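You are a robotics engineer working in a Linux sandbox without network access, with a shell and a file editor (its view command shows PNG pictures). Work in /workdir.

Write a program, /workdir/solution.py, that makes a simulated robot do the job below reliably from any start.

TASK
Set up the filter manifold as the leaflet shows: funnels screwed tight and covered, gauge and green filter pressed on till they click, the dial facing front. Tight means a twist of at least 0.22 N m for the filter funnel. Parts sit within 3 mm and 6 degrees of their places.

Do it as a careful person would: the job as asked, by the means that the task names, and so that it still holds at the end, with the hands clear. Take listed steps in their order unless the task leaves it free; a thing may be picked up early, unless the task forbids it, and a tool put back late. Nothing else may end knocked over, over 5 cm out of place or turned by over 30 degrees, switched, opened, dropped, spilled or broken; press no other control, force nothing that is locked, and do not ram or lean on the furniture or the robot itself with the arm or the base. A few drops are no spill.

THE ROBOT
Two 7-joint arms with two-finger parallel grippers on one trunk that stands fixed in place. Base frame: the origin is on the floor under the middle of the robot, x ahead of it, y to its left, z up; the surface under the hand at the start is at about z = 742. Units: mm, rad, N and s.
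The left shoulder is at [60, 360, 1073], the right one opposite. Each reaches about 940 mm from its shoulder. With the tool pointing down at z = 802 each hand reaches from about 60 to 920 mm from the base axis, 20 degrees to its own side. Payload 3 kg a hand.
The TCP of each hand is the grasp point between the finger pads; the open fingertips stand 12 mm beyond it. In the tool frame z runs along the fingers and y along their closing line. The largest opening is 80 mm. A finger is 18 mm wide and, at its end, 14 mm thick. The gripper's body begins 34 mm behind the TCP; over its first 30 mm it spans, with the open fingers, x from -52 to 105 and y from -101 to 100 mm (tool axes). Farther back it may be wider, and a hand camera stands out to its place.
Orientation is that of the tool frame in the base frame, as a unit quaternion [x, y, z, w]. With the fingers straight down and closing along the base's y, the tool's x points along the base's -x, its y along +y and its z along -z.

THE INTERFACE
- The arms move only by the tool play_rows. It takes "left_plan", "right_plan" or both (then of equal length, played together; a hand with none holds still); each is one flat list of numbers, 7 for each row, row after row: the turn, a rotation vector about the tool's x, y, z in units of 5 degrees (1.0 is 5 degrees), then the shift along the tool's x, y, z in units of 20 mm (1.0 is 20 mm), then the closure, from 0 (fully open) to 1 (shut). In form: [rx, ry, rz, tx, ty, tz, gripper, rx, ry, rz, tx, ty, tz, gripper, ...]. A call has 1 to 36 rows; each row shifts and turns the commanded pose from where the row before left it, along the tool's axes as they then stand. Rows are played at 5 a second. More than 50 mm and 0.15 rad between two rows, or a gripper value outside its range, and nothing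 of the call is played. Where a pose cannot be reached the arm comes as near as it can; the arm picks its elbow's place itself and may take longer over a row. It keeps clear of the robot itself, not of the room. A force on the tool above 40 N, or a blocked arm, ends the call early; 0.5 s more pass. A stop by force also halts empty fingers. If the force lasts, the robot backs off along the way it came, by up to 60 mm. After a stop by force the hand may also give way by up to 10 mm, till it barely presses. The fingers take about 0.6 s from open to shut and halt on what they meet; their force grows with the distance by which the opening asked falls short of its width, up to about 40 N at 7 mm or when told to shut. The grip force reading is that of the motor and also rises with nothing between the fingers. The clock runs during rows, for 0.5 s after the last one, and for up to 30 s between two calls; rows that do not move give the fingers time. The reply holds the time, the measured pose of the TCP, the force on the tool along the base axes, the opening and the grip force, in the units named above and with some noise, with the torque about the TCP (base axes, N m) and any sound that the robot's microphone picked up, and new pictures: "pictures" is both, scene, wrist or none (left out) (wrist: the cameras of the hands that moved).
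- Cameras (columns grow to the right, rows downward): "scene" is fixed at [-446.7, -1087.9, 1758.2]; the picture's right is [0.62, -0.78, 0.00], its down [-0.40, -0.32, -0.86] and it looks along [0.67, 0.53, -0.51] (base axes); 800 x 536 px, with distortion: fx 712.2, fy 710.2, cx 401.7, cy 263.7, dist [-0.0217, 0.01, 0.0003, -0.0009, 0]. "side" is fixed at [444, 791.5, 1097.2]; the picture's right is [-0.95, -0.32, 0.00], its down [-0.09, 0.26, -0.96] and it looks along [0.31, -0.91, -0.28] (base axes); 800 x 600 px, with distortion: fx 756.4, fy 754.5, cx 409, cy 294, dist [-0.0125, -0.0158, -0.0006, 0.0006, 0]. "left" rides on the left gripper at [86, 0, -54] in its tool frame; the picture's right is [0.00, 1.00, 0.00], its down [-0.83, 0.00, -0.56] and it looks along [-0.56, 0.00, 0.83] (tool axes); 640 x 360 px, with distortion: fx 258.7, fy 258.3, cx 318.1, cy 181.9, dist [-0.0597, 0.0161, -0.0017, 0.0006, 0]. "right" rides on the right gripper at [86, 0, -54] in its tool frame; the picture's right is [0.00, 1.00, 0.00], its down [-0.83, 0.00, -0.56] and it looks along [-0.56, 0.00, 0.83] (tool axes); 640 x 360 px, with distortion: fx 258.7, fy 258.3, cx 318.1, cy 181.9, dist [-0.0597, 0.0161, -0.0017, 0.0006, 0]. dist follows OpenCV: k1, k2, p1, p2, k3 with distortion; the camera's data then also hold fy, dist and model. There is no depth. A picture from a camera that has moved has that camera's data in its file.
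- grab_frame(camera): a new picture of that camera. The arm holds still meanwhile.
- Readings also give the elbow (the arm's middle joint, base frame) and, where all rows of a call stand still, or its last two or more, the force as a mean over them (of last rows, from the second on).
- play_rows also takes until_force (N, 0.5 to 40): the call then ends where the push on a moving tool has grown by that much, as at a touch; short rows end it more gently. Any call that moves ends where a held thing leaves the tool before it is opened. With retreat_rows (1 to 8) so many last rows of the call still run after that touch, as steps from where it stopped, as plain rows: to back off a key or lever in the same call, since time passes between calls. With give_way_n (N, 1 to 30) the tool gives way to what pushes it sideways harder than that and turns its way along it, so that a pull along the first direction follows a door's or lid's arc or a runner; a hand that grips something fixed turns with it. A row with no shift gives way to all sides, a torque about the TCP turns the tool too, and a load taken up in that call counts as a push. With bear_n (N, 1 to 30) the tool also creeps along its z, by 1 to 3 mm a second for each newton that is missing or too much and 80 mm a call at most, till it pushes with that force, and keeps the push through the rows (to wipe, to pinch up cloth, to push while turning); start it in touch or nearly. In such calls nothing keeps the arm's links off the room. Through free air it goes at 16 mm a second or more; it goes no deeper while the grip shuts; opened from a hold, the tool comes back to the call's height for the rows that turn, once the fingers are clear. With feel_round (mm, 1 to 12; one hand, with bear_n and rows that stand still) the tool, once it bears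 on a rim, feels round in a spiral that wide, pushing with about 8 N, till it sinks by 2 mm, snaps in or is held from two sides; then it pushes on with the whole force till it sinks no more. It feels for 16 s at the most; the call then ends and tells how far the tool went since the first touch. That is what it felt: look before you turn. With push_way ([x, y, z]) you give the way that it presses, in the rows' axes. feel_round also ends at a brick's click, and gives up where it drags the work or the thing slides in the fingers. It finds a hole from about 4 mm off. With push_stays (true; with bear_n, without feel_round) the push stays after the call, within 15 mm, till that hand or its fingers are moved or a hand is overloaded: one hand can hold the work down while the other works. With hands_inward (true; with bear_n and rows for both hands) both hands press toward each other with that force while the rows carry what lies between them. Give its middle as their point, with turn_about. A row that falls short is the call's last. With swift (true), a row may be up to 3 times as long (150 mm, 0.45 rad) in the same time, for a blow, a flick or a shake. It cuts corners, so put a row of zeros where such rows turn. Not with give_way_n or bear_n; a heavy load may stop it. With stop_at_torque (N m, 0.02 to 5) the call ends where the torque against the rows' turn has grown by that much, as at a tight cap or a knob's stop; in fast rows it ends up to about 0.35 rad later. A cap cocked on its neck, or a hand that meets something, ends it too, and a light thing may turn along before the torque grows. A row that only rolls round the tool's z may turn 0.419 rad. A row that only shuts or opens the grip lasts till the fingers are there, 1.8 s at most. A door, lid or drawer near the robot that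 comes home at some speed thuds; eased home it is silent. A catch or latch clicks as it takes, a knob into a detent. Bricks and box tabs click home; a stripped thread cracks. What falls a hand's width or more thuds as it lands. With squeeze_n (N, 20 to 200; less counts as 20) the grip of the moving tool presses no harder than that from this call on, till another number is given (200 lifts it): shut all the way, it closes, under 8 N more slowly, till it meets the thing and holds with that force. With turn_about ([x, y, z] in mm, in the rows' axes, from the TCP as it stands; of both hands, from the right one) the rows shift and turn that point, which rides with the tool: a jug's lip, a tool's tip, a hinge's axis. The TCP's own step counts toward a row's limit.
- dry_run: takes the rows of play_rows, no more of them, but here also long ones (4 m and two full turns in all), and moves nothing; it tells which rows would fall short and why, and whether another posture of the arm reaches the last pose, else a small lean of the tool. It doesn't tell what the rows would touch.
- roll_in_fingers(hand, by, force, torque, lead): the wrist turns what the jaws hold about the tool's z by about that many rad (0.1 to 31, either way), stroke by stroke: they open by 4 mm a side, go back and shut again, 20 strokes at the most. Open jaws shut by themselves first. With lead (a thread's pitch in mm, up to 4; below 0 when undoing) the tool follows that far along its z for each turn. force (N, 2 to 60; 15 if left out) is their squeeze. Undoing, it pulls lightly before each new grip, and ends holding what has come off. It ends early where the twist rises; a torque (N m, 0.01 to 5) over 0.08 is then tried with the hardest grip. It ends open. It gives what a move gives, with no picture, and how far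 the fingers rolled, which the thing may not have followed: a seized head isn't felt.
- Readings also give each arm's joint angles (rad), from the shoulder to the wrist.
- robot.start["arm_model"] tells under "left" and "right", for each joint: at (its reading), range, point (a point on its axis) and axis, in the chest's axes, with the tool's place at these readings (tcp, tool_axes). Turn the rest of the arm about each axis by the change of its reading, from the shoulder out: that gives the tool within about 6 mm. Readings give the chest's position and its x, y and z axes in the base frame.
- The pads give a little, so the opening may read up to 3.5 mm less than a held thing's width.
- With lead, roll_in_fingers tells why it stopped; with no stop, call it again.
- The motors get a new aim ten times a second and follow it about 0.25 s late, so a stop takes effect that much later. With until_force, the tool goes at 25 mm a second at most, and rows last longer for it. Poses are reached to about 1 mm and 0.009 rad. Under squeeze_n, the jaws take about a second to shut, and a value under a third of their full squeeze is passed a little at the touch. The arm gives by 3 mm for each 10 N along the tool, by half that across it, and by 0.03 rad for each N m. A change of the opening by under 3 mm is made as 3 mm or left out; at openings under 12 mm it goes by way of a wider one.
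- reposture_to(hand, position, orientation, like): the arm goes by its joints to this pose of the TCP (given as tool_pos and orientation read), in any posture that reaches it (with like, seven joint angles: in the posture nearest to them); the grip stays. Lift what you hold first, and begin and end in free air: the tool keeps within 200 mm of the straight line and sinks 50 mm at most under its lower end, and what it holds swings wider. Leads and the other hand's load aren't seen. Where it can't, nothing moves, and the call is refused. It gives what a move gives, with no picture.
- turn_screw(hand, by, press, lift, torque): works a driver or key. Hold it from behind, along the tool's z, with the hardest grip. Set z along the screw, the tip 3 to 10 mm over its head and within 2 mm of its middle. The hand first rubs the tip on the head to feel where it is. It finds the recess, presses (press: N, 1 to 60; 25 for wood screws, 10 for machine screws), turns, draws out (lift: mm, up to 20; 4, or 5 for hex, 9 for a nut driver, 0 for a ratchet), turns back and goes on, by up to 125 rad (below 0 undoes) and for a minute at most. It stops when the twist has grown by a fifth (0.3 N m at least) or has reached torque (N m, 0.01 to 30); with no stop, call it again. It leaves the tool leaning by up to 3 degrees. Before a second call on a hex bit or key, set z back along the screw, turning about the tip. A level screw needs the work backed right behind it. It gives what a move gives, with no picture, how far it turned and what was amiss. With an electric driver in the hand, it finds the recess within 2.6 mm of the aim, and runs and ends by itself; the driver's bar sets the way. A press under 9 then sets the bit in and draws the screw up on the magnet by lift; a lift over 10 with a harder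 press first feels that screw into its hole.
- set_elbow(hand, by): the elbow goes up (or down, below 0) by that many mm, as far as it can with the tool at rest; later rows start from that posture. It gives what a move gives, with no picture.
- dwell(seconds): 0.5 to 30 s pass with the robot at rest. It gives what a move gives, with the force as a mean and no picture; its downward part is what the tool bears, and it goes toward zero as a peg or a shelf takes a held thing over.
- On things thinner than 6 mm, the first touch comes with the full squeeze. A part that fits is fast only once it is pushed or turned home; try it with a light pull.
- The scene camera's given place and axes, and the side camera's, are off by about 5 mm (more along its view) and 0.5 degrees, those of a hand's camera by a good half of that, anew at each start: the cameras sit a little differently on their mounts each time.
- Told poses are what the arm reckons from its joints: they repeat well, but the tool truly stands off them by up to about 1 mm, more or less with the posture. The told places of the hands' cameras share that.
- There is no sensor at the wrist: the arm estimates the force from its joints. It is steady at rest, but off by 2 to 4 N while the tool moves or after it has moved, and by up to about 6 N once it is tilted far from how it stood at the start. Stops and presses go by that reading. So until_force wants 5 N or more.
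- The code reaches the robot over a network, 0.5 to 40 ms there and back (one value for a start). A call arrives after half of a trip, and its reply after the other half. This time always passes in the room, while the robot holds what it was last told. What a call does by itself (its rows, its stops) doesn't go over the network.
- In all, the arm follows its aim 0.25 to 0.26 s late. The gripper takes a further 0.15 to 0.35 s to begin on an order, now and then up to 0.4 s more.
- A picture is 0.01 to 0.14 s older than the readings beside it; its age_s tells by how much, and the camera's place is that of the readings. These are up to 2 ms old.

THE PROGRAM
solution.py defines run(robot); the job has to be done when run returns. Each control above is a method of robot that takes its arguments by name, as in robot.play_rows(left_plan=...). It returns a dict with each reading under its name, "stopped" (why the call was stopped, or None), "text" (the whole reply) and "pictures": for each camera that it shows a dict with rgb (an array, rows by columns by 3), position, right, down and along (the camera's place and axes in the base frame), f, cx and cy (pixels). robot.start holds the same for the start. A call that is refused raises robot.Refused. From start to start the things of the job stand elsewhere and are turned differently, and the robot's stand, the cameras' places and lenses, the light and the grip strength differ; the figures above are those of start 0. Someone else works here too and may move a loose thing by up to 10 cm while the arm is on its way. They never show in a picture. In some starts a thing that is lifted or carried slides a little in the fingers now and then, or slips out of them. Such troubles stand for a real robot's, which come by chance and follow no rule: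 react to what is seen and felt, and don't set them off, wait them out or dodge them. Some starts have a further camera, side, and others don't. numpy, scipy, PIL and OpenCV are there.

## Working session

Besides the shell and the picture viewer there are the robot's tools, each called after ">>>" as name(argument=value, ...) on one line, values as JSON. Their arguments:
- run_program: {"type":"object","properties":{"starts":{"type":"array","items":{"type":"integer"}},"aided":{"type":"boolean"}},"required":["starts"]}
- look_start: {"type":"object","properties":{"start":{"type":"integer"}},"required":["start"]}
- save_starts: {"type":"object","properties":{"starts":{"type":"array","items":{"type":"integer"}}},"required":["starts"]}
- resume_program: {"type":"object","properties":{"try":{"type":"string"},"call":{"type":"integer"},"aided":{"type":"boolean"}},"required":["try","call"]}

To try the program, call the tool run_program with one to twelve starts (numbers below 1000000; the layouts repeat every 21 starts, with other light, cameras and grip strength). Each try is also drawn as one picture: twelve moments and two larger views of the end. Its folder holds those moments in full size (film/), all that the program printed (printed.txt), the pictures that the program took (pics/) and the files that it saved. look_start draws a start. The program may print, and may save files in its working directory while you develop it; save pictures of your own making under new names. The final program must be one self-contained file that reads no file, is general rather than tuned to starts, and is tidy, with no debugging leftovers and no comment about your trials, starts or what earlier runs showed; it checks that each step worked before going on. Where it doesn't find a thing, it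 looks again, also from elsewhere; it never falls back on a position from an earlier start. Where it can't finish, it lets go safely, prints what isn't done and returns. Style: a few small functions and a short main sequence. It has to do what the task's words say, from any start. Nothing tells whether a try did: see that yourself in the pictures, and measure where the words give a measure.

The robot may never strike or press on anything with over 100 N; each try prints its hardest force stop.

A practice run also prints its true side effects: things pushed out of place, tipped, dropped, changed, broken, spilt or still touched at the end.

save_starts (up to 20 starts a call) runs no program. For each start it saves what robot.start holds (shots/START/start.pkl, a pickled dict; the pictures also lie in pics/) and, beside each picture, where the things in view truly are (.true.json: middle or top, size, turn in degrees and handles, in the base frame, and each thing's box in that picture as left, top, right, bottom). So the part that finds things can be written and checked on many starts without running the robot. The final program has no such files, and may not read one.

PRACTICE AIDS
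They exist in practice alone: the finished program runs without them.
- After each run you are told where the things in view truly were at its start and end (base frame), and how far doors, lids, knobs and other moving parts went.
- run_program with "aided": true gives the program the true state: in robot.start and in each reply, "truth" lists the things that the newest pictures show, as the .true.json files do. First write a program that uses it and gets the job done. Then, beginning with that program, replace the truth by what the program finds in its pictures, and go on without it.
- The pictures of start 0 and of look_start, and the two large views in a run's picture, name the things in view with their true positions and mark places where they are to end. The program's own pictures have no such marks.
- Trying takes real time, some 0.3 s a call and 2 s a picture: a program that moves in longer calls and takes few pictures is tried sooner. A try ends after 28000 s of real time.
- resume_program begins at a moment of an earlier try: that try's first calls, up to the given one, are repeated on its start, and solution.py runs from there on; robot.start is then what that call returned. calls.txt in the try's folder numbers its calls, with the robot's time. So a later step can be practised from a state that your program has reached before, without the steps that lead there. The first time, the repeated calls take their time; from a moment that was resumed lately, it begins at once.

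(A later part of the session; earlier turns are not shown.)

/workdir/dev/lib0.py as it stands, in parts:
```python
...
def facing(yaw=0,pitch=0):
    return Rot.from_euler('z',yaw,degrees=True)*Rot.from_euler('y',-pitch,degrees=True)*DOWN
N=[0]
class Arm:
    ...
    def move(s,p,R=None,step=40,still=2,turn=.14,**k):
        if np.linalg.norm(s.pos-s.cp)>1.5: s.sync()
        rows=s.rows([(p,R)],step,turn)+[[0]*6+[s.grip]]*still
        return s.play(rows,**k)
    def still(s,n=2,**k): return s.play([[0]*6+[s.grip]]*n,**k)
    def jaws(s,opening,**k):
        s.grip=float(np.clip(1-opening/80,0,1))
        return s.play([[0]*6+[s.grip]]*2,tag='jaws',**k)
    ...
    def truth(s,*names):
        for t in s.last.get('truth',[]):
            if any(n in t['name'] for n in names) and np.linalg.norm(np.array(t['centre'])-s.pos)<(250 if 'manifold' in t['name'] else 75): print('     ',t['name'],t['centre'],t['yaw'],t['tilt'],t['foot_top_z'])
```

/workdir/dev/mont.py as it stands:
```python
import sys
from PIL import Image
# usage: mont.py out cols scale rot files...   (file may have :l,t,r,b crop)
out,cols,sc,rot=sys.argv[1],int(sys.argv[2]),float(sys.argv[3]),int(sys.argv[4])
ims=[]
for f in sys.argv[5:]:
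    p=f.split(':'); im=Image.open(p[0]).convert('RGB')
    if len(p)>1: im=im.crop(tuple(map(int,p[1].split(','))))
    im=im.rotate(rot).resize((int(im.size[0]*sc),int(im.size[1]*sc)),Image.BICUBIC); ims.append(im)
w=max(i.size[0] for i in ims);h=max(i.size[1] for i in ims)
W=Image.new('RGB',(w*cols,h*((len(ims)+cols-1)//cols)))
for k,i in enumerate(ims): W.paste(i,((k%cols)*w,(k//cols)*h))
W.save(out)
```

```bash
cd /workdir; P=runs/005_start8/pics; python3 dev/mont.py /tmp/a.png 3 1 180 $(ls $P/*_left.png | tail -5 | sed -n '2,3p;5p') $(ls $P/*_right.png | tail -22 | sed -n '1p;4,6p;8p;10p;12,15p;21,22p'); tail -2 runs/005_start8/calls.txt
cat > dev/e4.py <<'E'
def run(robot):
    L,R=Arm(robot,'left'),Arm(robot,'right'); N[0]=102
    R.move(R.cp,facing(55,30),turn=.1)
    for k in range(8):
        R.move(R.cp-Z*0.5,facing(-25,30),turn=.06,stop_at_torque=.35,pictures='wrist'); R.truth('filter funnel','filter manif')
        st=R.last['stopped']
        if st: print(st); R.still(3)
        R.jaws(68,pictures='wrist'); R.truth('filter funnel')
        R.move(R.cp,facing(55,30))
        R.jaws(0)
        if st: break
    for k in range(20):
        R.move(R.cp,facing(55-3*(k+1),30),turn=.03,pictures='wrist'); R.truth('filter funnel','filter manif')
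E
cat dev/lib0.py dev/e4.py > solution.py
```

```text
102 217.4 s play_rows
103 217.4 s grab_frame
```

View /tmp/a.png

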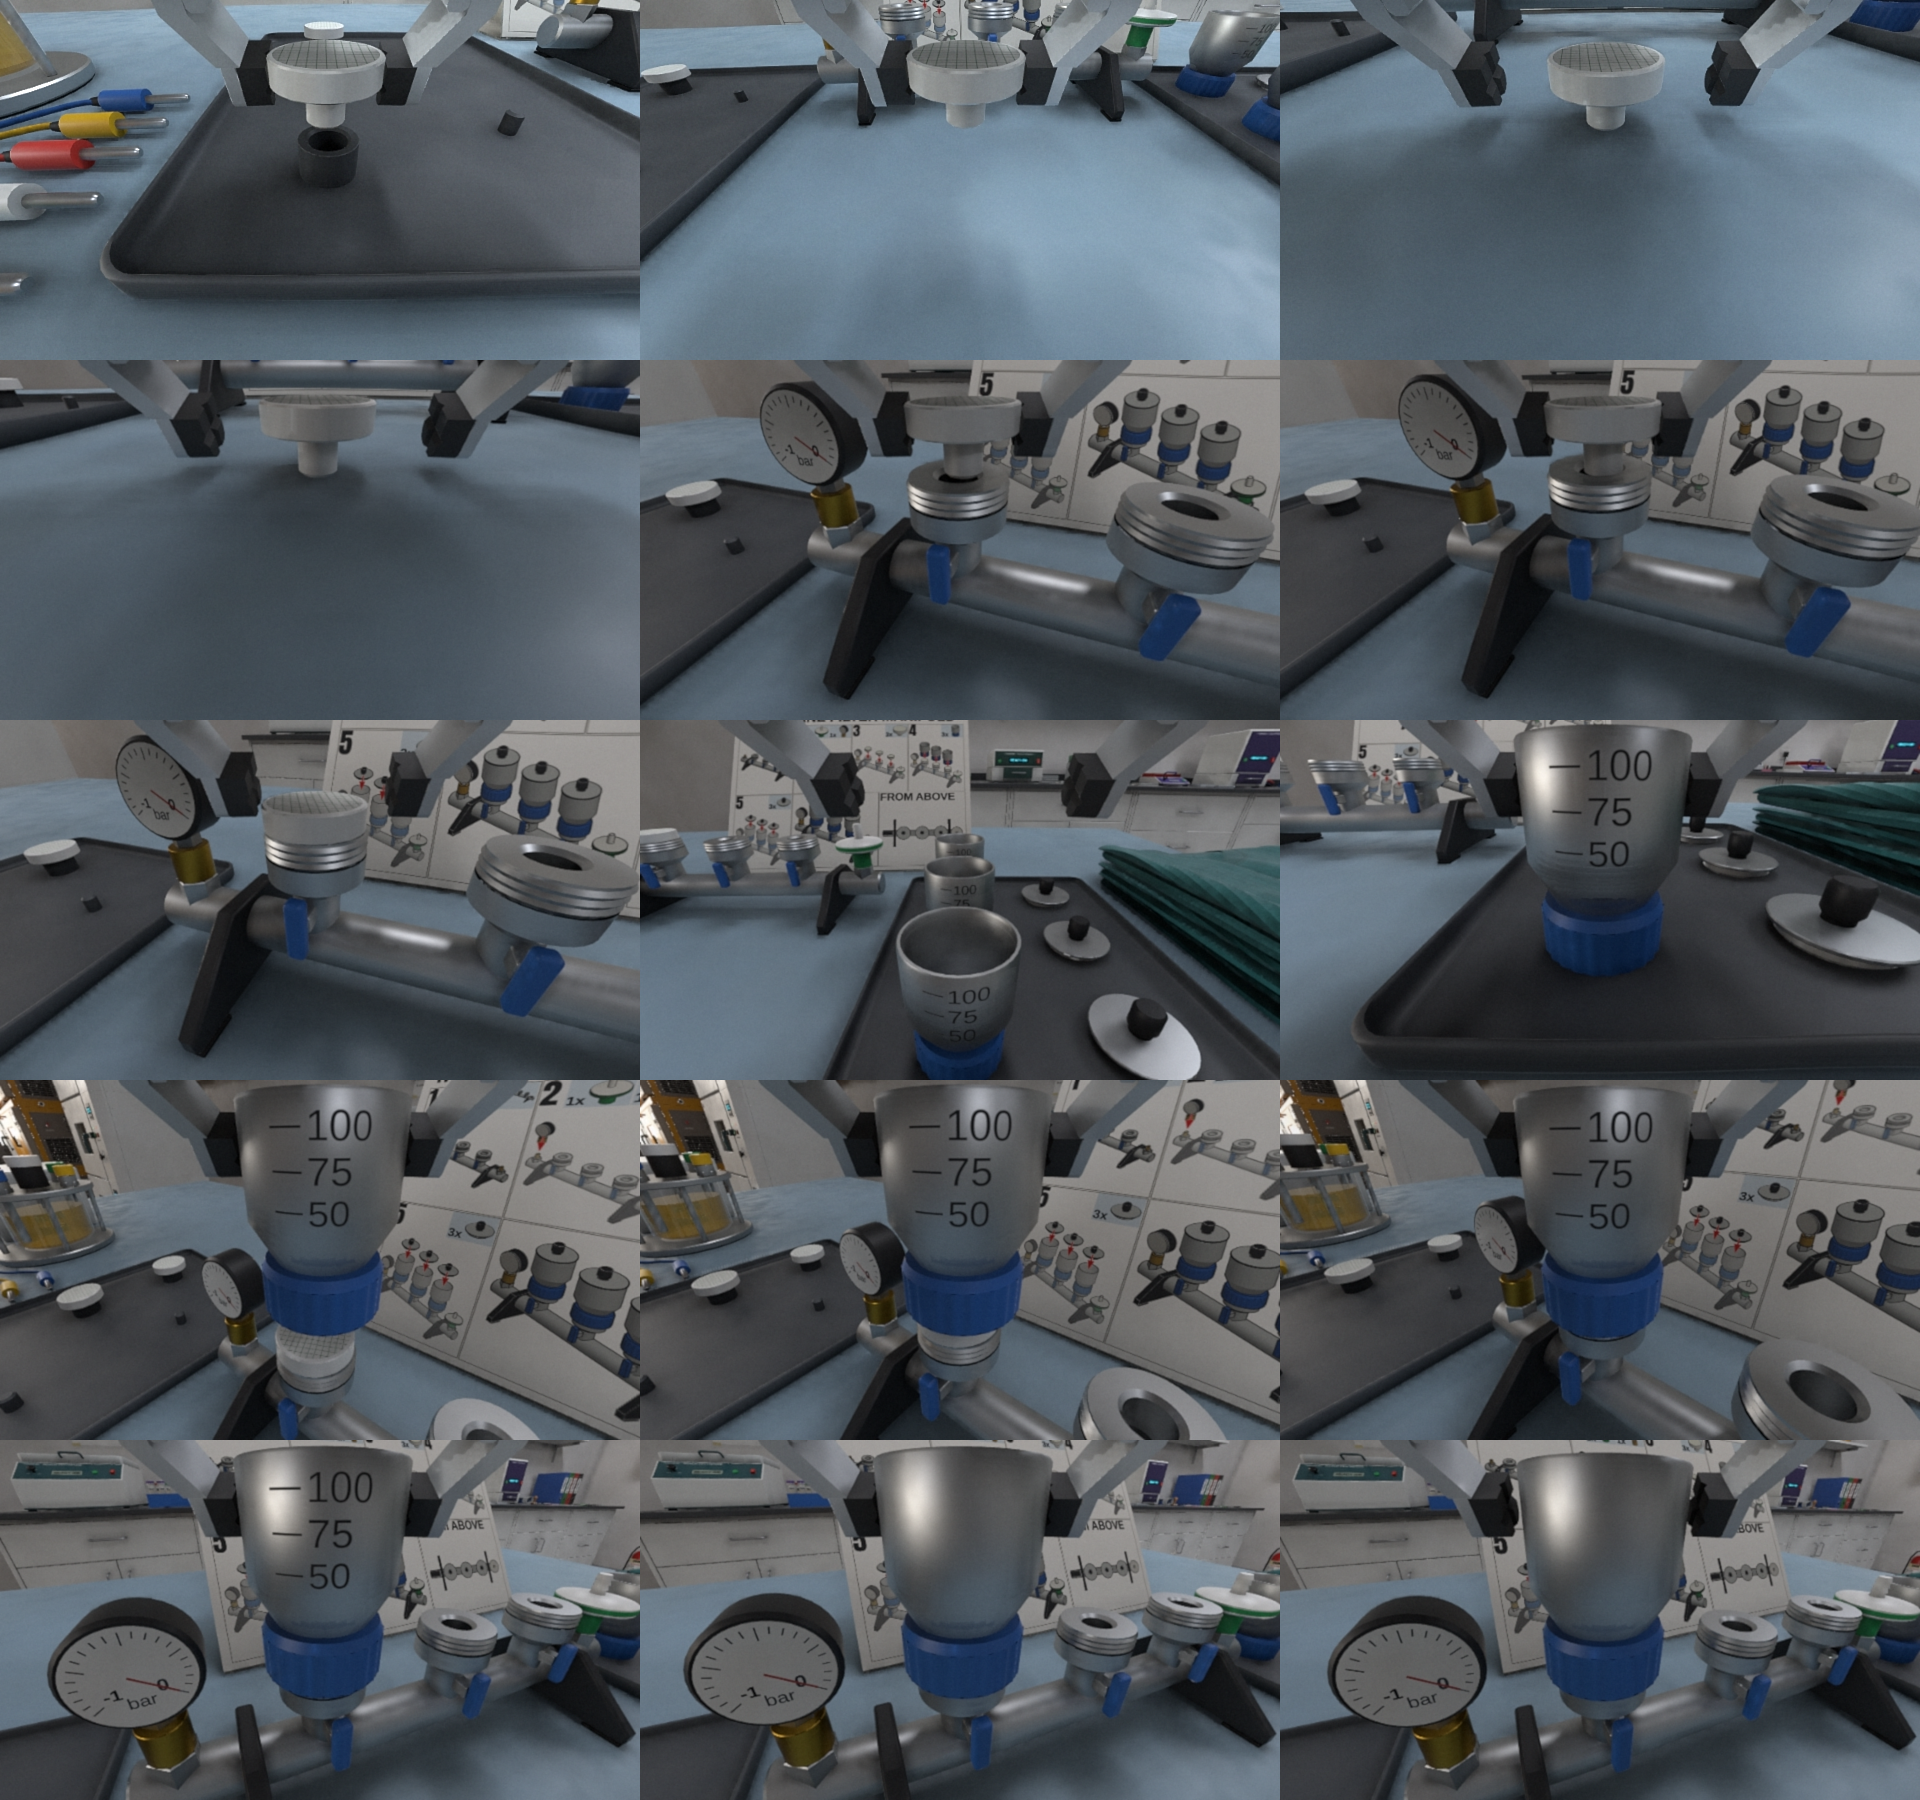

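>>> resume_program(try="005_start8", call=102, aided=true)

```text
start 8: the program ran to its end; ended at 270 s after 30 calls; force stops 0; side effects: vm funnel0 is still touched; picture: runs/006_start8/film.png
truly, at the start (base frame, mm): membrane support middle [651.0, 291.0, 758.0], turned -90.0 degrees; funnel cover middle [645.0, -462.0, 758.0], turned -89.0 degrees; membrane support middle [751.0, 292.0, 758.0], turned -90.0 degrees; funnel cover middle [745.0, -461.0, 758.0], turned -89.0 degrees; membrane support middle [851.0, 292.0, 758.0], turned -90.0 degrees; funnel cover middle [845.0, -460.0, 758.0], turned -89.0 degrees; filter funnel middle [644.0, -352.0, 784.0], turned -89.0 degrees; filter funnel middle [744.0, -351.0, 784.0], turned -89.0 degrees; filter funnel middle [844.0, -350.0, 784.0], turned -89.0 degrees; vacuum gauge middle [687.0, 187.0, 777.0], turned -90.0 degrees; pump guard filter middle [817.0, 187.0, 768.0], turned -90.0 degrees; filter manifold middle [824.0, -86.0, 785.0], turned -88.0 degrees; funnel tray middle [745.0, -406.0, 747.0], turned -89.0 degrees; green plug middle [592.0, 417.0, 747.0], turned 2.0 degrees; white plug middle [628.0, 418.0, 747.0], turned 2.0 degrees; red plug middle [661.0, 419.0, 747.0], turned 2.0 degrees
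truly, at the end (base frame, mm): membrane support middle [821.0, -5.0, 827.0], turned -69.0 degrees; funnel cover middle [645.0, -462.0, 758.0], turned -89.0 degrees; membrane support middle [751.0, 292.0, 758.0], turned -90.0 degrees; funnel cover middle [745.0, -461.0, 758.0], turned -89.0 degrees; membrane support middle [851.0, 293.0, 758.0], turned -90.0 degrees; funnel cover middle [845.0, -460.0, 758.0], turned -89.0 degrees; filter funnel middle [821.0, -5.0, 862.0], turned -83.0 degrees; filter funnel middle [744.0, -351.0, 784.0], turned -89.0 degrees; filter funnel middle [844.0, -350.0, 784.0], turned -89.0 degrees; vacuum gauge middle [819.0, 65.0, 829.0], turned -85.0 degrees; pump guard filter middle [827.0, -239.0, 820.0], turned -83.0 degrees; filter manifold middle [823.0, -87.0, 785.0], turned -88.0 degrees; green plug middle [592.0, 417.0, 747.0], turned 2.0 degrees; white plug middle [628.0, 418.0, 747.0], turned 2.0 degrees; red plug middle [661.0, 419.0, 747.0], turned 2.0 degrees; yellow plug middle [691.0, 420.0, 747.0], turned 2.0 degrees
 filter manifold [823.0, -87.0, 785.0] -88.0 0 [740.0, 830.0]
124  r t 258.1 [821.4, -3.7, 892.7] d [ 0.3  0.2 -0.2] [ 0.3 -0.2  0.1] F [2.41, -1.87, -1.36] T [0.15, 0.2, -0.16] o 56.9 39.9 q4 1.264 
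      filter funnel [821.0, -5.0, 863.0] -59.0 0 [823.0, 903.0]
      filter manifold [823.0, -87.0, 785.0] -88.0 0 [740.0, 830.0]
125  r t 259.5 [821.4, -3.7, 892.6] d [ 0.3  0.2 -0.3] [ 0.2 -0.2  0.1] F [2.03, -0.69, -0.13] T [-0.02, 0.15, -0.19] o 56.9 40.0 q4 1.26 
      filter funnel [821.0, -5.0, 863.0] -62.0 0 [823.0, 903.0]
      filter manifold [823.0, -87.0, 785.0] -88.0 0 [740.0, 830.0]
126  r t 260.8 [821.4, -3.7, 892.6] d [ 0.3  0.2 -0.3] [ 0.3 -0.2 -0.1] F [1.88, -2.03, -0.85] T [0.09, 0.0, -0.18] o 56.9 39.9 q4 1.255 
      filter funnel [821.0, -5.0, 863.0] -65.0 0 [823.0, 903.0]
      filter manifold [823.0, -87.0, 785.0] -88.0 0 [740.0, 830.0]
127  r t 262.1 [821.4, -3.7, 892.5] d [ 0.3  0.2 -0.4] [ 0.1 -0.1  0.1] F [-0.49, -0.74, -0.98] T [-0.01, -0.22, -0.32] o 56.9 40.2 q4 1.248 
      filter funnel [821.0, -5.0, 863.0] -68.0 0 [823.0, 903.0]
      filter manifold [823.0, -87.0, 785.0] -88.0 0 [740.0, 830.0]
128  r t 264.2 [821.4, -3.8, 892.5] d [ 0.3  0.1 -0.4] [ 0.1 -0.2  0. ] F [0.61, -1.42, -0.35] T [0.03, -0.01, -0.19] o 56.9 39.8 q4 1.239 
      filter funnel [821.0, -5.0, 863.0] -71.0 0 [823.0, 903.0]
      filter manifold [823.0, -87.0, 785.0] -88.0 0 [740.0, 830.0]
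129  r t 265.5 [821.4, -3.8, 892.4] d [ 0.3  0.1 -0.5] [ 0.2 -0.1 -0. ] F [-2.59, -1.56, -0.72] T [0.01, -0.22, -0.14] o 56.9 39.4 q4 1.229 
      filter funnel [821.0, -5.0, 862.0] -74.0 0 [822.0, 903.0]
      filter manifold [823.0, -87.0, 785.0] -88.0 0 [740.0, 830.0]
130  r t 266.9 [821.4, -3.8, 892.4] d [ 0.3  0.1 -0.5] [ 0.2 -0.2  0.1] F [-2.54, -1.4, -2.74] T [0.04, -0.25, -0.13] o 56.9 39.9 q4 1.216 
      filter funnel [821.0, -5.0, 862.0] -77.0 0 [822.0, 902.0]
      filter manifold [823.0, -87.0, 785.0] -88.0 0 [740.0, 830.0]
131  r t 268.2 [821.3, -3.8, 892.4] d [ 0.2  0.1 -0.5] [ 0.1 -0.3 -0.3] F [-0.48, -2.55, -1.05] T [0.02, 0.14, -0.07] o 56.9 40.2 q4 1.199 
      filter funnel [821.0, -5.0, 862.0] -80.0 0 [822.0, 902.0]
      filter manifold [823.0, -87.0, 785.0] -88.0 0 [740.0, 830.0]
132  r t 269.5 [821.3, -3.8, 892.3] d [ 0.2  0.1 -0.6] [ 0.2 -0.2  0.2] F [-1.82, -0.55, -0.04] T [-0.07, 0.09, -0.17] o 56.9 39.4 q4 1.185 
      filter funnel [821.0, -5.0, 862.0] -83.0 0 [822.0, 902.0]
      filter manifold [823.0, -87.0, 785.0] -88.0 0 [740.0, 830.0]
```

```bash
cd /workdir; cat $(ls -d runs/* | tail -1)/printed.txt | cut -c1-230 | awk '/^ +filter/{printf " | %s %s %s %s %s", $3,$4,$5,$6,$7; next}{printf "\n%s",$0}' | sed 's/ q4 [0-9.]*//' | head -60
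```

```text
103  r t 220.8 [821.1, -4.5, 893.7] d [ 0.1 -0.2  0.2] [-0.2 -0.4 -0.2] F [1.05, -0.09, -0.16] T [-0.16, -0.23, -0.21] o 57.3 40.0 
104  r t 226.9 [820.8, -3.8, 892.7] d [-0.2  0.5 -0.3] [-0.3 -0.  -0.3] F [3.01, 0.36, -0.25] T [-0.26, 0.34, -0.14] o 57.3 40.0  | [821.0, -5.0, 863.0] 5.0 0 | [823.0, -87.0, 785.0] -89.0 0
105 jaws r t 228.1 [821.1, -4.1, 893.3] d [0.1 0.2 0.3] [ 0.1 -0.3 -0.3] F [2.07, -0.32, -0.62] T [-0.1, 0.14, -0.07] o 68.2 0.1  | [821.0, -5.0, 863.0] 5.0 0
106  r t 231.0 [821.0, -3.9, 893.0] d [0.  0.4 0. ] [-0.1  0.  -0.1] F [-0.57, -1.53, -0.25] T [0.11, -0.19, -0.2] o 68.2 0.1 
107 jaws r t 232.8 [821.1, -3.9, 893.2] d [0.1 0.4 0.2] [-0.  -0.1 -0. ] F [0.95, -0.27, 0.13] T [-0.02, -0.08, -0.2] o 57.7 39.9 
108  r t 236.2 [821.1, -3.9, 892.9] d [0.1 0.4 0.4] [-0.1 -0.  52. ] F [-0.4, -0.8, 0.9] T [-0.06, 0.02, 0.0] o 57.7 40.1 ['stopped in row 9 (right hand): the torque grew by the amount asked; the commanded pose is now the | [821.0, -5.0, 863.0] -23.0 0 | [823.0, -87.0, 785.0] -88.0 0
stopped in row 9 (right hand): the torque grew by the amount asked; the commanded pose is now the measured one
109  r t 237.4 [821.1, -3.9, 892.9] d [0. 0. 0.] [0. 0. 0.] F [-0.27, -0.78, 0.86] T [-0.02, 0.01, 0.01] o 57.7 40.1 
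110 jaws r t 238.7 [821.1, -3.9, 892.9] d [0. 0. 0.] [0. 0. 0.] F [-0.01, -1.1, 0.83] T [-0.02, 0.01, 0.02] o 67.9 0.0  | [821.0, -5.0, 863.0] -23.0 0
111  r t 240.4 [821.5, -4.3, 892.9] d [ 0.4 -0.4  0. ] [ 0.3  0.  -0.3] F [-0.32, -0.94, -0.75] T [0.09, 0.03, -0.01] o 67.9 0.0 
112 jaws r t 242.2 [821.3, -4.0, 893.0] d [ 0.2 -0.1  0.1] [ 0.3 -0.  -0.2] F [0.08, -1.57, -0.75] T [0.11, 0.04, 0.04] o 56.9 40.4 
113  r t 243.5 [821.3, -4.0, 893.0] d [ 0.2 -0.1  0.1] [ 0.3 -0.  -0.3] F [0.37, -1.24, -0.61] T [0.04, 0.03, -0.11] o 56.9 40.5  | [821.0, -5.0, 863.0] -26.0 0 | [823.0, -87.0, 785.0] -88.0 0
114  r t 244.9 [821.3, -3.9, 893.0] d [0.2 0.  0.1] [0.3 0.  0.2] F [0.88, -1.77, -1.27] T [0.24, -0.09, -0.16] o 56.9 40.5  | [821.0, -5.0, 863.0] -28.0 0 | [823.0, -87.0, 785.0] -88.0 0
115  r t 246.2 [821.4, -3.9, 892.9] d [0.3 0.  0. ] [ 0.3  0.  -0.1] F [2.56, -1.76, -0.73] T [0.13, 0.17, -0.07] o 56.9 39.5  | [821.0, -5.0, 863.0] -32.0 0 | [823.0, -87.0, 785.0] -88.0 0
116  r t 247.5 [821.4, -3.9, 892.9] d [0.3 0.  0. ] [ 0.3 -0.  -0.1] F [0.38, -1.94, -1.32] T [0.21, -0.15, -0.15] o 56.9 40.4  | [821.0, -5.0, 863.0] -35.0 0 | [823.0, -87.0, 785.0] -88.0 0
117  r t 248.8 [821.4, -3.9, 892.9] d [0.3 0.  0. ] [ 0.3 -0.   0.2] F [0.32, -2.42, -0.63] T [0.24, -0.12, -0.11] o 56.9 40.1  | [821.0, -5.0, 863.0] -38.0 0 | [823.0, -87.0, 785.0] -88.0 0
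118  r t 250.2 [821.4, -3.9, 892.8] d [ 0.3  0.  -0.1] [ 0.3 -0.1 -0. ] F [0.21, -1.81, -0.83] T [0.26, -0.05, -0.1] o 56.9 39.7  | [821.0, -5.0, 863.0] -41.0 0 | [823.0, -87.0, 785.0] -88.0 0
119  r t 251.5 [821.4, -3.9, 892.8] d [ 0.3  0.  -0.1] [ 0.3 -0.1 -0.2] F [0.57, -2.69, -1.21] T [0.22, -0.07, -0.07] o 56.9 40.1  | [821.0, -5.0, 863.0] -44.0 0 | [823.0, -87.0, 785.0] -88.0 0
120  r t 252.8 [821.4, -3.7, 892.8] d [ 0.3  0.2 -0.1] [ 0.3 -0.1 -0.1] F [0.18, -0.94, -2.13] T [0.09, -0.2, -0.12] o 56.9 40.0  | [821.0, -5.0, 863.0] -47.0 0 | [823.0, -87.0, 785.0] -88.0 0
121  r t 254.2 [821.4, -3.7, 892.8] d [ 0.3  0.2 -0.1] [ 0.3 -0.   0.1] F [0.86, -0.57, -0.16] T [0.0, -0.03, -0.06] o 56.9 39.9  | [821.0, -5.0, 863.0] -50.0 0 | [823.0, -87.0, 785.0] -88.0 0
122  r t 255.5 [821.4, -3.7, 892.7] d [ 0.3  0.2 -0.2] [ 0.3 -0.1 -0.1] F [1.73, -0.9, -1.25] T [-0.02, 0.05, -0.15] o 56.9 40.0  | [821.0, -5.0, 863.0] -53.0 0 | [823.0, -87.0, 785.0] -88.0 0
123  r t 256.8 [821.4, -3.7, 892.7] d [ 0.3  0.2 -0.2] [ 0.2 -0.1  0. ] F [1.23, -1.7, 1.47] T [-0.04, 0.22, -0.13] o 56.9 40.2  | [821.0, -5.0, 863.0] -56.0 0 | [823.0, -87.0, 785.0] -88.0 0
124  r t 258.1 [821.4, -3.7, 892.7] d [ 0.3  0.2 -0.2] [ 0.3 -0.2  0.1] F [2.41, -1.87, -1.36] T [0.15, 0.2, -0.16] o 56.9 39.9  | [821.0, -5.0, 863.0] -59.0 0 | [823.0, -87.0, 785.0] -88.0 0
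125  r t 259.5 [821.4, -3.7, 892.6] d [ 0.3  0.2 -0.3] [ 0.2 -0.2  0.1] F [2.03, -0.69, -0.13] T [-0.02, 0.15, -0.19] o 56.9 40.0  | [821.0, -5.0, 863.0] -62.0 0 | [823.0, -87.0, 785.0] -88.0 0
126  r t 260.8 [821.4, -3.7, 892.6] d [ 0.3  0.2 -0.3] [ 0.3 -0.2 -0.1] F [1.88, -2.03, -0.85] T [0.09, 0.0, -0.18] o 56.9 39.9  | [821.0, -5.0, 863.0] -65.0 0 | [823.0, -87.0, 785.0] -88.0 0
127  r t 262.1 [821.4, -3.7, 892.5] d [ 0.3  0.2 -0.4] [ 0.1 -0.1  0.1] F [-0.49, -0.74, -0.98] T [-0.01, -0.22, -0.32] o 56.9 40.2  | [821.0, -5.0, 863.0] -68.0 0 | [823.0, -87.0, 785.0] -88.0 0
128  r t 264.2 [821.4, -3.8, 892.5] d [ 0.3  0.1 -0.4] [ 0.1 -0.2  0. ] F [0.61, -1.42, -0.35] T [0.03, -0.01, -0.19] o 56.9 39.8  | [821.0, -5.0, 863.0] -71.0 0 | [823.0, -87.0, 785.0] -88.0 0
129  r t 265.5 [821.4, -3.8, 892.4] d [ 0.3  0.1 -0.5] [ 0.2 -0.1 -0. ] F [-2.59, -1.56, -0.72] T [0.01, -0.22, -0.14] o 56.9 39.4  | [821.0, -5.0, 862.0] -74.0 0 | [823.0, -87.0, 785.0] -88.0 0
130  r t 266.9 [821.4, -3.8, 892.4] d [ 0.3  0.1 -0.5] [ 0.2 -0.2  0.1] F [-2.54, -1.4, -2.74] T [0.04, -0.25, -0.13] o 56.9 39.9  | [821.0, -5.0, 862.0] -77.0 0 | [823.0, -87.0, 785.0] -88.0 0
131  r t 268.2 [821.3, -3.8, 892.4] d [ 0.2  0.1 -0.5] [ 0.1 -0.3 -0.3] F [-0.48, -2.55, -1.05] T [0.02, 0.14, -0.07] o 56.9 40.2  | [821.0, -5.0, 862.0] -80.0 0 | [823.0, -87.0, 785.0] -88.0 0
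132  r t 269.5 [821.3, -3.8, 892.3] d [ 0.2  0.1 -0.6] [ 0.2 -0.2  0.2] F [-1.82, -0.55, -0.04] T [-0.07, 0.09, -0.17] o 56.9 39.4  | [821.0, -5.0, 862.0] -83.0 0 | [823.0, -87.0, 785.0] -88.0 0
```

```bash
cd /workdir; cat > dev/e5.py <<'E'
def run(robot):
    L,R=Arm(robot,'left'),Arm(robot,'right'); N[0]=132
    R.log=lambda tag='':None
    tight=0
    for j in range(8):
        R.jaws(68); R.move(R.cp-Z*.5,facing(55,30)); R.jaws(0); N[0]+=3
        for k in range(16):
            R.move(R.cp,facing(55-5*(k+1),30),turn=.05,pictures='wrist' if tight or k%4==3 else 'none'); N[0]+=1
            l=R.last
            tz=l['right_wrist_torque'][2]
            if tz>0.2 or tight: tight+=1
            print(N[0],55-5*(k+1),'T',l['right_wrist_torque'],'F',l['right_mean force'],round((R.rot*R.cr.inv()).as_rotvec(degrees=True)[2],1),[(t['centre'],t['yaw']) for t in l.get('truth',[]) if (t['name']=='filter funnel' and t['centre'][2]>830) or t['name']=='filter manifold'],[x for x in l['text'].split('\n') if 'heard' in x])
            if tight>20: return
E
cat dev/lib0.py dev/e5.py > solution.py
```

```text
(no output)
```

>>> resume_program(try="006_start8", call=132, aided=true)

```text
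start 8: the program crashed; ended at 426 s after 104 calls; force stops 1, the hardest at 44 N; side effects: vm funnel0 is still touched; picture: runs/007_start8/film.png
truly, at the start (base frame, mm): membrane support middle [651.0, 291.0, 758.0], turned -90.0 degrees; funnel cover middle [645.0, -462.0, 758.0], turned -89.0 degrees; membrane support middle [751.0, 292.0, 758.0], turned -90.0 degrees; funnel cover middle [745.0, -461.0, 758.0], turned -89.0 degrees; membrane support middle [851.0, 292.0, 758.0], turned -90.0 degrees; funnel cover middle [845.0, -460.0, 758.0], turned -89.0 degrees; filter funnel middle [644.0, -352.0, 784.0], turned -89.0 degrees; filter funnel middle [744.0, -351.0, 784.0], turned -89.0 degrees; filter funnel middle [844.0, -350.0, 784.0], turned -89.0 degrees; vacuum gauge middle [687.0, 187.0, 777.0], turned -90.0 degrees; pump guard filter middle [817.0, 187.0, 768.0], turned -90.0 degrees; filter manifold middle [824.0, -86.0, 785.0], turned -88.0 degrees; funnel tray middle [745.0, -406.0, 747.0], turned -89.0 degrees; green plug middle [592.0, 417.0, 747.0], turned 2.0 degrees; white plug middle [628.0, 418.0, 747.0], turned 2.0 degrees; red plug middle [661.0, 419.0, 747.0], turned 2.0 degrees
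truly, at the end (base frame, mm): funnel cover middle [645.0, -462.0, 758.0], turned -89.0 degrees; membrane support middle [751.0, 292.0, 758.0], turned -90.0 degrees; funnel cover middle [745.0, -461.0, 758.0], turned -89.0 degrees; membrane support middle [851.0, 293.0, 758.0], turned -90.0 degrees; funnel cover middle [845.0, -460.0, 758.0], turned -89.0 degrees; filter funnel middle [824.0, -3.0, 860.0], turned -56.0 degrees; filter funnel middle [744.0, -351.0, 784.0], turned -89.0 degrees; filter funnel middle [844.0, -350.0, 784.0], turned -89.0 degrees; vacuum gauge middle [824.0, 67.0, 829.0], turned -87.0 degrees; pump guard filter middle [822.0, -237.0, 820.0], turned -85.0 degrees; filter manifold middle [823.0, -85.0, 785.0], turned -90.0 degrees; green plug middle [592.0, 417.0, 747.0], turned 2.0 degrees; white plug middle [628.0, 418.0, 747.0], turned 2.0 degrees; red plug middle [661.0, 419.0, 747.0], turned 2.0 degrees; yellow plug middle [691.0, 420.0, 747.0], turned 2.0 degrees; membrane tray middle [751.0, 238.0, 750.0], turned -90.0 degrees
([826.0, -83.0, 788.0], -92.0)] []
219 15 T [0.66, 0.41, 0.02] F [0.76, -0.75, -19.73] 0.2 [([827.0, -3.0, 865.0], -11.0), ([826.0, -83.0, 788.0], -92.0)] []
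220 10 T [0.85, 0.58, -0.01] F [2.62, 0.85, -19.53] 0.3 [([827.0, -4.0, 865.0], -16.0), ([825.0, -84.0, 788.0], -91.0)] []
221 5 T [0.83, 0.19, -0.06] F [1.66, -0.06, -20.7] -0.0 [([827.0, -4.0, 865.0], -22.0), ([825.0, -84.0, 788.0], -91.0)] []
222 0 T [0.78, 0.04, -0.06] F [1.54, 1.08, -20.93] 0.0 [([827.0, -5.0, 865.0], -27.0), ([825.0, -85.0, 788.0], -91.0)] []
223 -5 T [0.78, 0.34, 0.0] F [1.41, 0.05, -19.15] 0.1 [([827.0, -5.0, 865.0], -32.0), ([825.0, -85.0, 788.0], -91.0)] []
224 -10 T [0.81, 0.09, -0.07] F [0.89, 0.57, -20.62] 0.2 [([827.0, -5.0, 866.0], -37.0), ([825.0, -85.0, 788.0], -91.0)] []
225 -15 T [0.65, -0.23, -0.16] F [1.57, -0.39, -19.94] 0.2 [([828.0, -6.0, 866.0], -42.0), ([825.0, -86.0, 788.0], -91.0)] []
226 -20 T [0.65, -0.09, -0.27] F [2.09, 0.62, -19.15] -0.2 [([827.0, -6.0, 866.0], -47.0), ([825.0, -86.0, 788.0], -91.0)] []
227 -25 T [0.5, -0.24, -0.34] F [1.65, 1.46, -20.56] -0.1 [([827.0, -7.0, 866.0], -52.0), ([825.0, -86.0, 789.0], -91.0)] []
231 50 T [-0.07, -0.05, -0.22] F [-1.07, -8.03, 7.94] 0.2 [([823.0, -4.0, 860.0], -34.0), ([823.0, -86.0, 785.0], -90.0)] []
232 45 T [0.09, -0.28, -0.21] F [-5.78, -11.01, 13.71] -0.1 [([824.0, -3.0, 860.0], -40.0), ([823.0, -85.0, 785.0], -90.0)] []
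233 40 T [-0.12, -0.32, -0.28] F [-6.76, -11.98, 21.88] 0.1 [([824.0, -3.0, 860.0], -44.0), ([823.0, -85.0, 785.0], -90.0)] []
234 35 T [0.1, -0.3, -0.3] F [-9.85, -12.38, 25.62] 0.0 [([824.0, -3.0, 860.0], -49.0), ([823.0, -85.0, 785.0], -90.0)] []
235 30 T [0.16, 0.14, -0.01] F [-10.08, -13.2, 34.51] 0.1 [([824.0, -3.0, 860.0], -54.0), ([823.0, -85.0, 785.0], -90.0)] []
Traceback (most recent call last):
  File "solution.py", line 62, in run
    print(N[0],55-5*(k+1),'T',l['right_wrist_torque'],'F',l['right_mean force'],round((R.rot*R.cr.inv()).as_rotvec(degrees=True)[2],1),[(t['centre'],t['yaw']) for t in l.get('truth',[]) if (t['name']=='filter funnel' and t['centre'][2]>830) or t['name']=='filter manifold'],[x for x in l['text'].split('\n') if 'heard' in x])
                                                          ~^^^^^^^^^^^^^^^^^^^^
KeyError: 'right_mean force'
```

```bash
cd /workdir; cat $(ls -d runs/* | tail -1)/printed.txt | head -n -20 | cut -c1-150 | tail -40
```

```text
176 40 T [0.97, 0.52, 0.03] F [2.03, 0.22, -19.87] -0.0 [([826.0, 1.0, 877.0], 171.0), ([829.0, -77.0, 796.0], -92.0)] []
177 35 T [0.66, 0.46, -0.02] F [1.4, 1.54, -19.4] 0.0 [([827.0, -1.0, 877.0], 166.0), ([829.0, -79.0, 796.0], -92.0)] []
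178 30 T [0.47, 0.62, -0.01] F [1.76, 1.18, -19.12] -0.0 [([827.0, -1.0, 876.0], 161.0), ([829.0, -79.0, 795.0], -92.0)] []
179 25 T [0.48, 0.53, 0.05] F [1.55, 0.3, -18.99] 0.1 [([827.0, -2.0, 875.0], 156.0), ([829.0, -80.0, 795.0], -93.0)] []
180 20 T [0.66, 0.57, -0.01] F [1.91, 0.06, -19.93] 0.0 [([827.0, -2.0, 875.0], 151.0), ([829.0, -81.0, 794.0], -93.0)] []
181 15 T [0.94, 0.55, -0.01] F [2.12, 0.35, -21.47] -0.2 [([828.0, -3.0, 874.0], 146.0), ([829.0, -82.0, 795.0], -94.0)] []
182 10 T [0.98, 0.5, 0.03] F [2.15, -0.43, -21.86] -0.1 [([828.0, -4.0, 874.0], 141.0), ([829.0, -83.0, 794.0], -94.0)] []
183 5 T [1.34, 0.25, -0.13] F [1.78, -0.93, -22.19] 0.0 [([826.0, -3.0, 875.0], 133.0), ([825.0, -80.0, 793.0], -91.0)] []
184 0 T [1.23, 0.05, -0.19] F [1.25, -1.21, -24.76] -0.2 [([826.0, -3.0, 875.0], 128.0), ([825.0, -79.0, 793.0], -91.0)] []
185 -5 T [0.96, -0.11, -0.11] F [1.56, 0.72, -22.58] -0.0 [([825.0, -4.0, 875.0], 123.0), ([824.0, -81.0, 793.0], -91.0)] []
186 -10 T [1.12, 0.18, 0.06] F [2.52, -1.08, -23.92] 0.3 [([826.0, -5.0, 875.0], 118.0), ([825.0, -81.0, 793.0], -91.0)] []
187 -15 T [1.07, -0.14, -0.08] F [1.51, -2.45, -22.5] -0.1 [([826.0, -5.0, 875.0], 112.0), ([825.0, -82.0, 793.0], -91.0)] []
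188 -20 T [1.18, -0.13, -0.04] F [1.34, -0.89, -22.18] 0.2 [([826.0, -5.0, 875.0], 107.0), ([824.0, -82.0, 793.0], -91.0)] []
189 -25 T [0.94, 0.04, -0.17] F [2.9, -1.15, -19.91] 0.1 [([825.0, -6.0, 875.0], 101.0), ([823.0, -83.0, 794.0], -90.0)] []
193 50 T [-0.27, -0.1, -0.16] F [-1.47, -5.82, 0.91] 0.1 [([825.0, -2.0, 861.0], 96.0), ([825.0, -84.0, 785.0], -90.0)] []
194 45 T [-0.22, -0.58, -0.06] F [-3.11, -7.51, 0.07] -0.2 [([825.0, -2.0, 861.0], 90.0), ([825.0, -84.0, 785.0], -90.0)] []
195 40 T [-0.12, -0.57, -0.17] F [-3.15, -7.84, 1.05] 0.1 [([825.0, -2.0, 861.0], 85.0), ([825.0, -84.0, 785.0], -90.0)] []
196 35 T [-0.65, -0.59, -0.07] F [-3.94, -6.0, 3.36] -0.2 [([826.0, -1.0, 861.0], 80.0), ([825.0, -83.0, 785.0], -91.0)] []
197 30 T [-0.42, -0.29, -0.18] F [-3.12, -4.95, 2.67] -0.1 [([826.0, -1.0, 861.0], 75.0), ([825.0, -83.0, 785.0], -91.0)] []
198 25 T [-0.43, -0.48, -0.07] F [-2.68, -3.83, 4.0] 0.1 [([826.0, -1.0, 861.0], 70.0), ([825.0, -83.0, 785.0], -91.0)] []
199 20 T [-0.62, -0.35, -0.06] F [1.06, 1.98, 4.3] 0.0 [([826.0, -1.0, 861.0], 65.0), ([825.0, -83.0, 785.0], -91.0)] []
200 15 T [-0.45, -0.26, -0.1] F [3.15, 6.17, 3.82] 0.4 [([826.0, -1.0, 861.0], 61.0), ([825.0, -83.0, 785.0], -91.0)] []
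201 10 T [-0.24, -0.09, -0.17] F [1.88, 9.49, 6.18] -0.1 [([826.0, -3.0, 861.0], 55.0), ([825.0, -85.0, 785.0], -90.0)] []
202 5 T [-0.45, 0.16, -0.12] F [0.3, 7.78, 6.81] -0.0 [([826.0, -5.0, 861.0], 50.0), ([825.0, -87.0, 785.0], -91.0)] []
203 0 T [-0.21, 0.01, -0.05] F [-1.68, 7.87, 6.38] 0.0 [([826.0, -5.0, 860.0], 45.0), ([825.0, -87.0, 785.0], -91.0)] []
204 -5 T [-0.43, -0.13, 0.05] F [-0.73, 6.7, 4.69] 0.0 [([826.0, -5.0, 860.0], 40.0), ([825.0, -87.0, 785.0], -91.0)] []
205 -10 T [-0.34, 0.08, -0.09] F [-0.47, 7.29, 7.2] -0.1 [([826.0, -5.0, 860.0], 35.0), ([825.0, -87.0, 785.0], -91.0)] []
206 -15 T [-0.29, 0.09, -0.08] F [2.0, 8.48, 5.53] 0.3 [([826.0, -6.0, 860.0], 31.0), ([825.0, -88.0, 785.0], -91.0)] []
207 -20 T [-0.6, 0.3, -0.2] F [3.83, 10.48, 5.54] 0.1 [([826.0, -6.0, 860.0], 25.0), ([825.0, -88.0, 785.0], -91.0)] []
208 -25 T [-0.2, -0.13, -0.05] F [3.55, 9.73, 4.74] 0.3 [([826.0, -7.0, 860.0], 21.0), ([825.0, -89.0, 785.0], -90.0)] []
212 50 T [0.18, -0.01, -0.07] F [0.09, -6.19, -7.58] -0.2 [([826.0, -4.0, 860.0], 24.0), ([825.0, -86.0, 785.0], -91.0)] []
213 45 T [0.19, -0.06, -0.15] F [-2.22, -3.73, -15.35] -0.0 [([824.0, 1.0, 860.0], 19.0), ([824.0, -81.0, 785.0], -90.0)] []
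214 40 T [0.39, 0.37, -0.32] F [-0.83, -2.58, -21.38] 0.1 [([828.0, 3.0, 868.0], 14.0), ([827.0, -77.0, 789.0], -91.0)] []
215 35 T [0.64, 0.42, 0.01] F [0.94, -0.41, -19.73] 0.1 [([828.0, 0.0, 866.0], 9.0), ([827.0, -80.0, 789.0], -92.0)] []
216 30 T [0.59, 0.43, 0.0] F [1.49, 0.1, -20.58] -0.0 [([829.0, -1.0, 867.0], 4.0), ([828.0, -81.0, 789.0], -92.0)] []
217 25 T [0.57, 0.51, -0.02] F [2.15, 1.41, -18.47] 0.2 [([827.0, -1.0, 866.0], -1.0), ([826.0, -81.0, 789.0], -91.0)] []
218 20 T [0.64, 0.52, 0.02] F [1.89, 1.55, -18.8] 0.2 [([827.0, -2.0, 865.0], -6.0), ([826.0, -83.0, 788.0], -92.0)] []
219 15 T [0.66, 0.41, 0.02] F [0.76, -0.75, -19.73] 0.2 [([827.0, -3.0, 865.0], -11.0), ([826.0, -83.0, 788.0], -92.0)] []
220 10 T [0.85, 0.58, -0.01] F [2.62, 0.85, -19.53] 0.3 [([827.0, -4.0, 865.0], -16.0), ([825.0, -84.0, 788.0], -91.0)] []
221 5 T [0.83, 0.19, -0.06] F [1.66, -0.06, -20.7] -0.0 [([827.0, -4.0, 865.0], -22.0), ([825.0, -84.0, 788.0], -91.0)] []
```

```bash
cd /workdir; cat $(ls -d runs/* | tail -1)/printed.txt | head -n 35 | cut -c1-170
```

```text
136 50 T [0.16, -0.17, -0.12] F [-0.26, -0.2, -1.42] -0.4 [([821.0, -5.0, 862.0], -88.0), ([823.0, -87.0, 785.0], -88.0)] []
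137 45 T [0.18, -0.19, -0.2] F [-2.91, -0.77, -1.69] -0.1 [([821.0, -5.0, 862.0], -93.0), ([823.0, -87.0, 785.0], -88.0)] []
138 40 T [0.09, -0.18, -0.18] F [-0.37, -1.07, -0.96] -0.6 [([821.0, -5.0, 862.0], -98.0), ([823.0, -87.0, 785.0], -88.0)] []
139 35 T [-0.03, -0.16, -0.25] F [0.43, 0.25, -0.68] -0.6 [([821.0, -5.0, 862.0], -103.0), ([823.0, -87.0, 785.0], -88.0)] []
140 30 T [0.39, -0.12, -0.08] F [-0.27, -3.75, -1.47] -0.3 [([821.0, -5.0, 862.0], -108.0), ([823.0, -87.0, 785.0], -88.0)] []
141 25 T [0.14, -0.06, -0.17] F [0.68, -1.19, -0.65] -0.5 [([821.0, -5.0, 862.0], -113.0), ([823.0, -87.0, 785.0], -88.0)] []
142 20 T [0.08, -0.04, -0.1] F [0.57, -1.22, -0.59] -0.4 [([821.0, -5.0, 862.0], -118.0), ([823.0, -87.0, 785.0], -88.0)] []
143 15 T [0.18, 0.0, -0.02] F [0.37, -2.75, 0.36] -0.3 [([821.0, -5.0, 862.0], -123.0), ([823.0, -87.0, 785.0], -88.0)] []
144 10 T [0.1, 0.09, -0.06] F [0.36, -1.57, -1.39] -0.4 [([821.0, -5.0, 862.0], -128.0), ([823.0, -87.0, 785.0], -88.0)] []
145 5 T [0.04, 0.17, -0.17] F [0.72, -1.41, -1.81] -0.2 [([821.0, -5.0, 862.0], -133.0), ([823.0, -87.0, 785.0], -88.0)] []
146 0 T [0.12, -0.04, -0.12] F [-0.86, -1.85, -4.37] -0.3 [([821.0, -5.0, 862.0], -138.0), ([823.0, -87.0, 785.0], -88.0)] []
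147 -5 T [-0.02, 0.4, -0.1] F [0.5, -2.29, -4.8] -0.5 [([821.0, -5.0, 862.0], -143.0), ([823.0, -87.0, 785.0], -88.0)] []
148 -10 T [-0.05, 0.06, -0.17] F [-0.85, -2.28, -4.82] -0.6 [([821.0, -5.0, 862.0], -149.0), ([823.0, -87.0, 785.0], -88.0)] []
149 -15 T [0.2, 0.17, -0.06] F [-0.21, -1.38, -4.4] -0.5 [([821.0, -5.0, 862.0], -153.0), ([823.0, -87.0, 785.0], -88.0)] []
150 -20 T [0.09, 0.29, -0.03] F [2.13, -1.5, -4.21] -0.4 [([821.0, -5.0, 862.0], -158.0), ([823.0, -87.0, 785.0], -88.0)] []
151 -25 T [-0.04, 0.18, -0.14] F [2.66, -2.87, -5.09] -0.5 [([821.0, -5.0, 862.0], -163.0), ([823.0, -87.0, 785.0], -88.0)] []
155 50 T [0.24, 0.05, -0.23] F [-3.74, 1.46, 2.67] -0.2 [([821.0, -5.0, 862.0], -169.0), ([823.0, -87.0, 785.0], -88.0)] []
156 45 T [0.24, 0.24, -0.13] F [1.09, 0.82, 5.71] 0.3 [([821.0, -5.0, 862.0], -173.0), ([823.0, -87.0, 785.0], -88.0)] []
157 40 T [0.52, -0.12, -0.19] F [-0.7, 4.29, 7.13] -0.2 [([821.0, -5.0, 862.0], -179.0), ([823.0, -87.0, 785.0], -88.0)] []
158 35 T [0.08, 0.4, -0.16] F [-0.66, 2.44, 10.99] -0.0 [([821.0, -5.0, 862.0], 177.0), ([823.0, -87.0, 785.0], -88.0)] []
159 30 T [0.24, 0.29, -0.18] F [0.91, 4.19, 11.58] 0.1 [([821.0, -5.0, 862.0], 172.0), ([823.0, -87.0, 785.0], -88.0)] []
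160 25 T [0.71, 0.42, -0.12] F [2.36, 3.39, 14.56] 0.0 [([821.0, -5.0, 861.0], 167.0), ([823.0, -87.0, 785.0], -88.0)] []
161 20 T [0.46, 0.29, -0.14] F [3.05, 4.25, 17.52] 0.2 [([821.0, -5.0, 861.0], 162.0), ([823.0, -87.0, 785.0], -88.0)] []
162 15 T [0.56, 0.53, -0.06] F [3.13, 4.49, 19.69] 0.0 [([821.0, -5.0, 861.0], 157.0), ([823.0, -87.0, 785.0], -88.0)] []
163 10 T [0.27, 0.35, -0.22] F [2.77, 4.33, 23.59] -0.2 [([821.0, -5.0, 861.0], 152.0), ([823.0, -87.0, 785.0], -88.0)] []
164 5 T [0.87, 0.16, -0.11] F [2.8, 2.77, 25.84] 0.2 [([821.0, -5.0, 861.0], 147.0), ([823.0, -87.0, 785.0], -88.0)] []
165 0 T [0.63, 0.16, -0.01] F [4.5, 1.53, 26.84] -0.1 [([821.0, -5.0, 861.0], 142.0), ([823.0, -87.0, 785.0], -88.0)] []
166 -5 T [0.33, 0.2, 0.01] F [4.69, 2.19, 28.26] 0.0 [([821.0, -5.0, 861.0], 137.0), ([823.0, -87.0, 785.0], -88.0)] []
167 -10 T [-0.01, 0.03, -0.19] F [2.64, 2.46, 31.32] -0.1 [([821.0, -5.0, 861.0], 132.0), ([823.0, -87.0, 785.0], -88.0)] []
168 -15 T [0.3, -0.07, -0.07] F [5.77, 2.56, 30.62] 0.1 [([821.0, -5.0, 861.0], 127.0), ([823.0, -87.0, 785.0], -88.0)] []
169 -20 T [0.09, 0.08, -0.22] F [3.55, 0.94, 32.54] 0.1 [([821.0, -5.0, 861.0], 122.0), ([823.0, -87.0, 785.0], -88.0)] []
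170 -25 T [0.39, 0.06, -0.29] F [4.29, 2.34, 32.03] 0.0 [([821.0, -5.0, 861.0], 117.0), ([823.0, -87.0, 785.0], -88.0)] []
174 50 T [-0.62, 0.26, -0.23] F [-2.81, -4.7, -6.79] -0.1 [([824.0, -4.0, 862.0], -179.0), ([825.0, -86.0, 785.0], -89.0)] []
175 45 T [0.73, 0.44, -0.23] F [-0.59, -2.89, -22.45] 0.0 [([825.0, 1.0, 878.0], 176.0), ([827.0, -75.0, 795.0], -90.0)] []
176 40 T [0.97, 0.52, 0.03] F [2.03, 0.22, -19.87] -0.0 [([826.0, 1.0, 877.0], 171.0), ([829.0, -77.0, 796.0], -92.0)] []
```

```bash
cd /workdir; sed -i 's/        if np.linalg.norm(s.pos-s.cp)>1.5: s.sync()//' dev/lib0.py; cat > dev/e5.py <<'E'
def run(robot):
    L,R=Arm(robot,'left'),Arm(robot,'right'); N[0]=151
    for j in range(2):
        R.jaws(68); R.move(R.cp,facing(55,30)); R.jaws(0)
        R.move(R.cp-Z*.7,facing(-25,30),turn=.1,pictures='wrist'); R.truth('filter funnel')
    R.log=lambda tag='':None
    tight=0
    for j in range(4):
        R.jaws(68); R.move(R.cp-Z*.5,facing(55,30)); R.jaws(0); N[0]+=3
        for k in range(16):
            R.move(R.cp,facing(55-5*(k+1),30),turn=.05,pictures='wrist' if tight or k%4==3 else 'none'); N[0]+=1
            l=R.last
            tz=l['right_wrist_torque'][2]
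            if tz>0.1 or tight: tight+=1
            print(N[0],55-5*(k+1),'T',l['right_wrist_torque'],'F',l['right_ft_force'],round((R.rot*R.cr.inv()).as_rotvec(degrees=True)[2],1),[(t['centre'],t['yaw']) for t in l.get('truth',[]) if (t['name']=='filter funnel' and t['centre'][2]>830) or t['name']=='filter manifold'],[x for x in l['text'].split('\n') if 'heard' in x])
            if tight>22: return
E
cat dev/lib0.py dev/e5.py > solution.py
```

```text
(no output)
```

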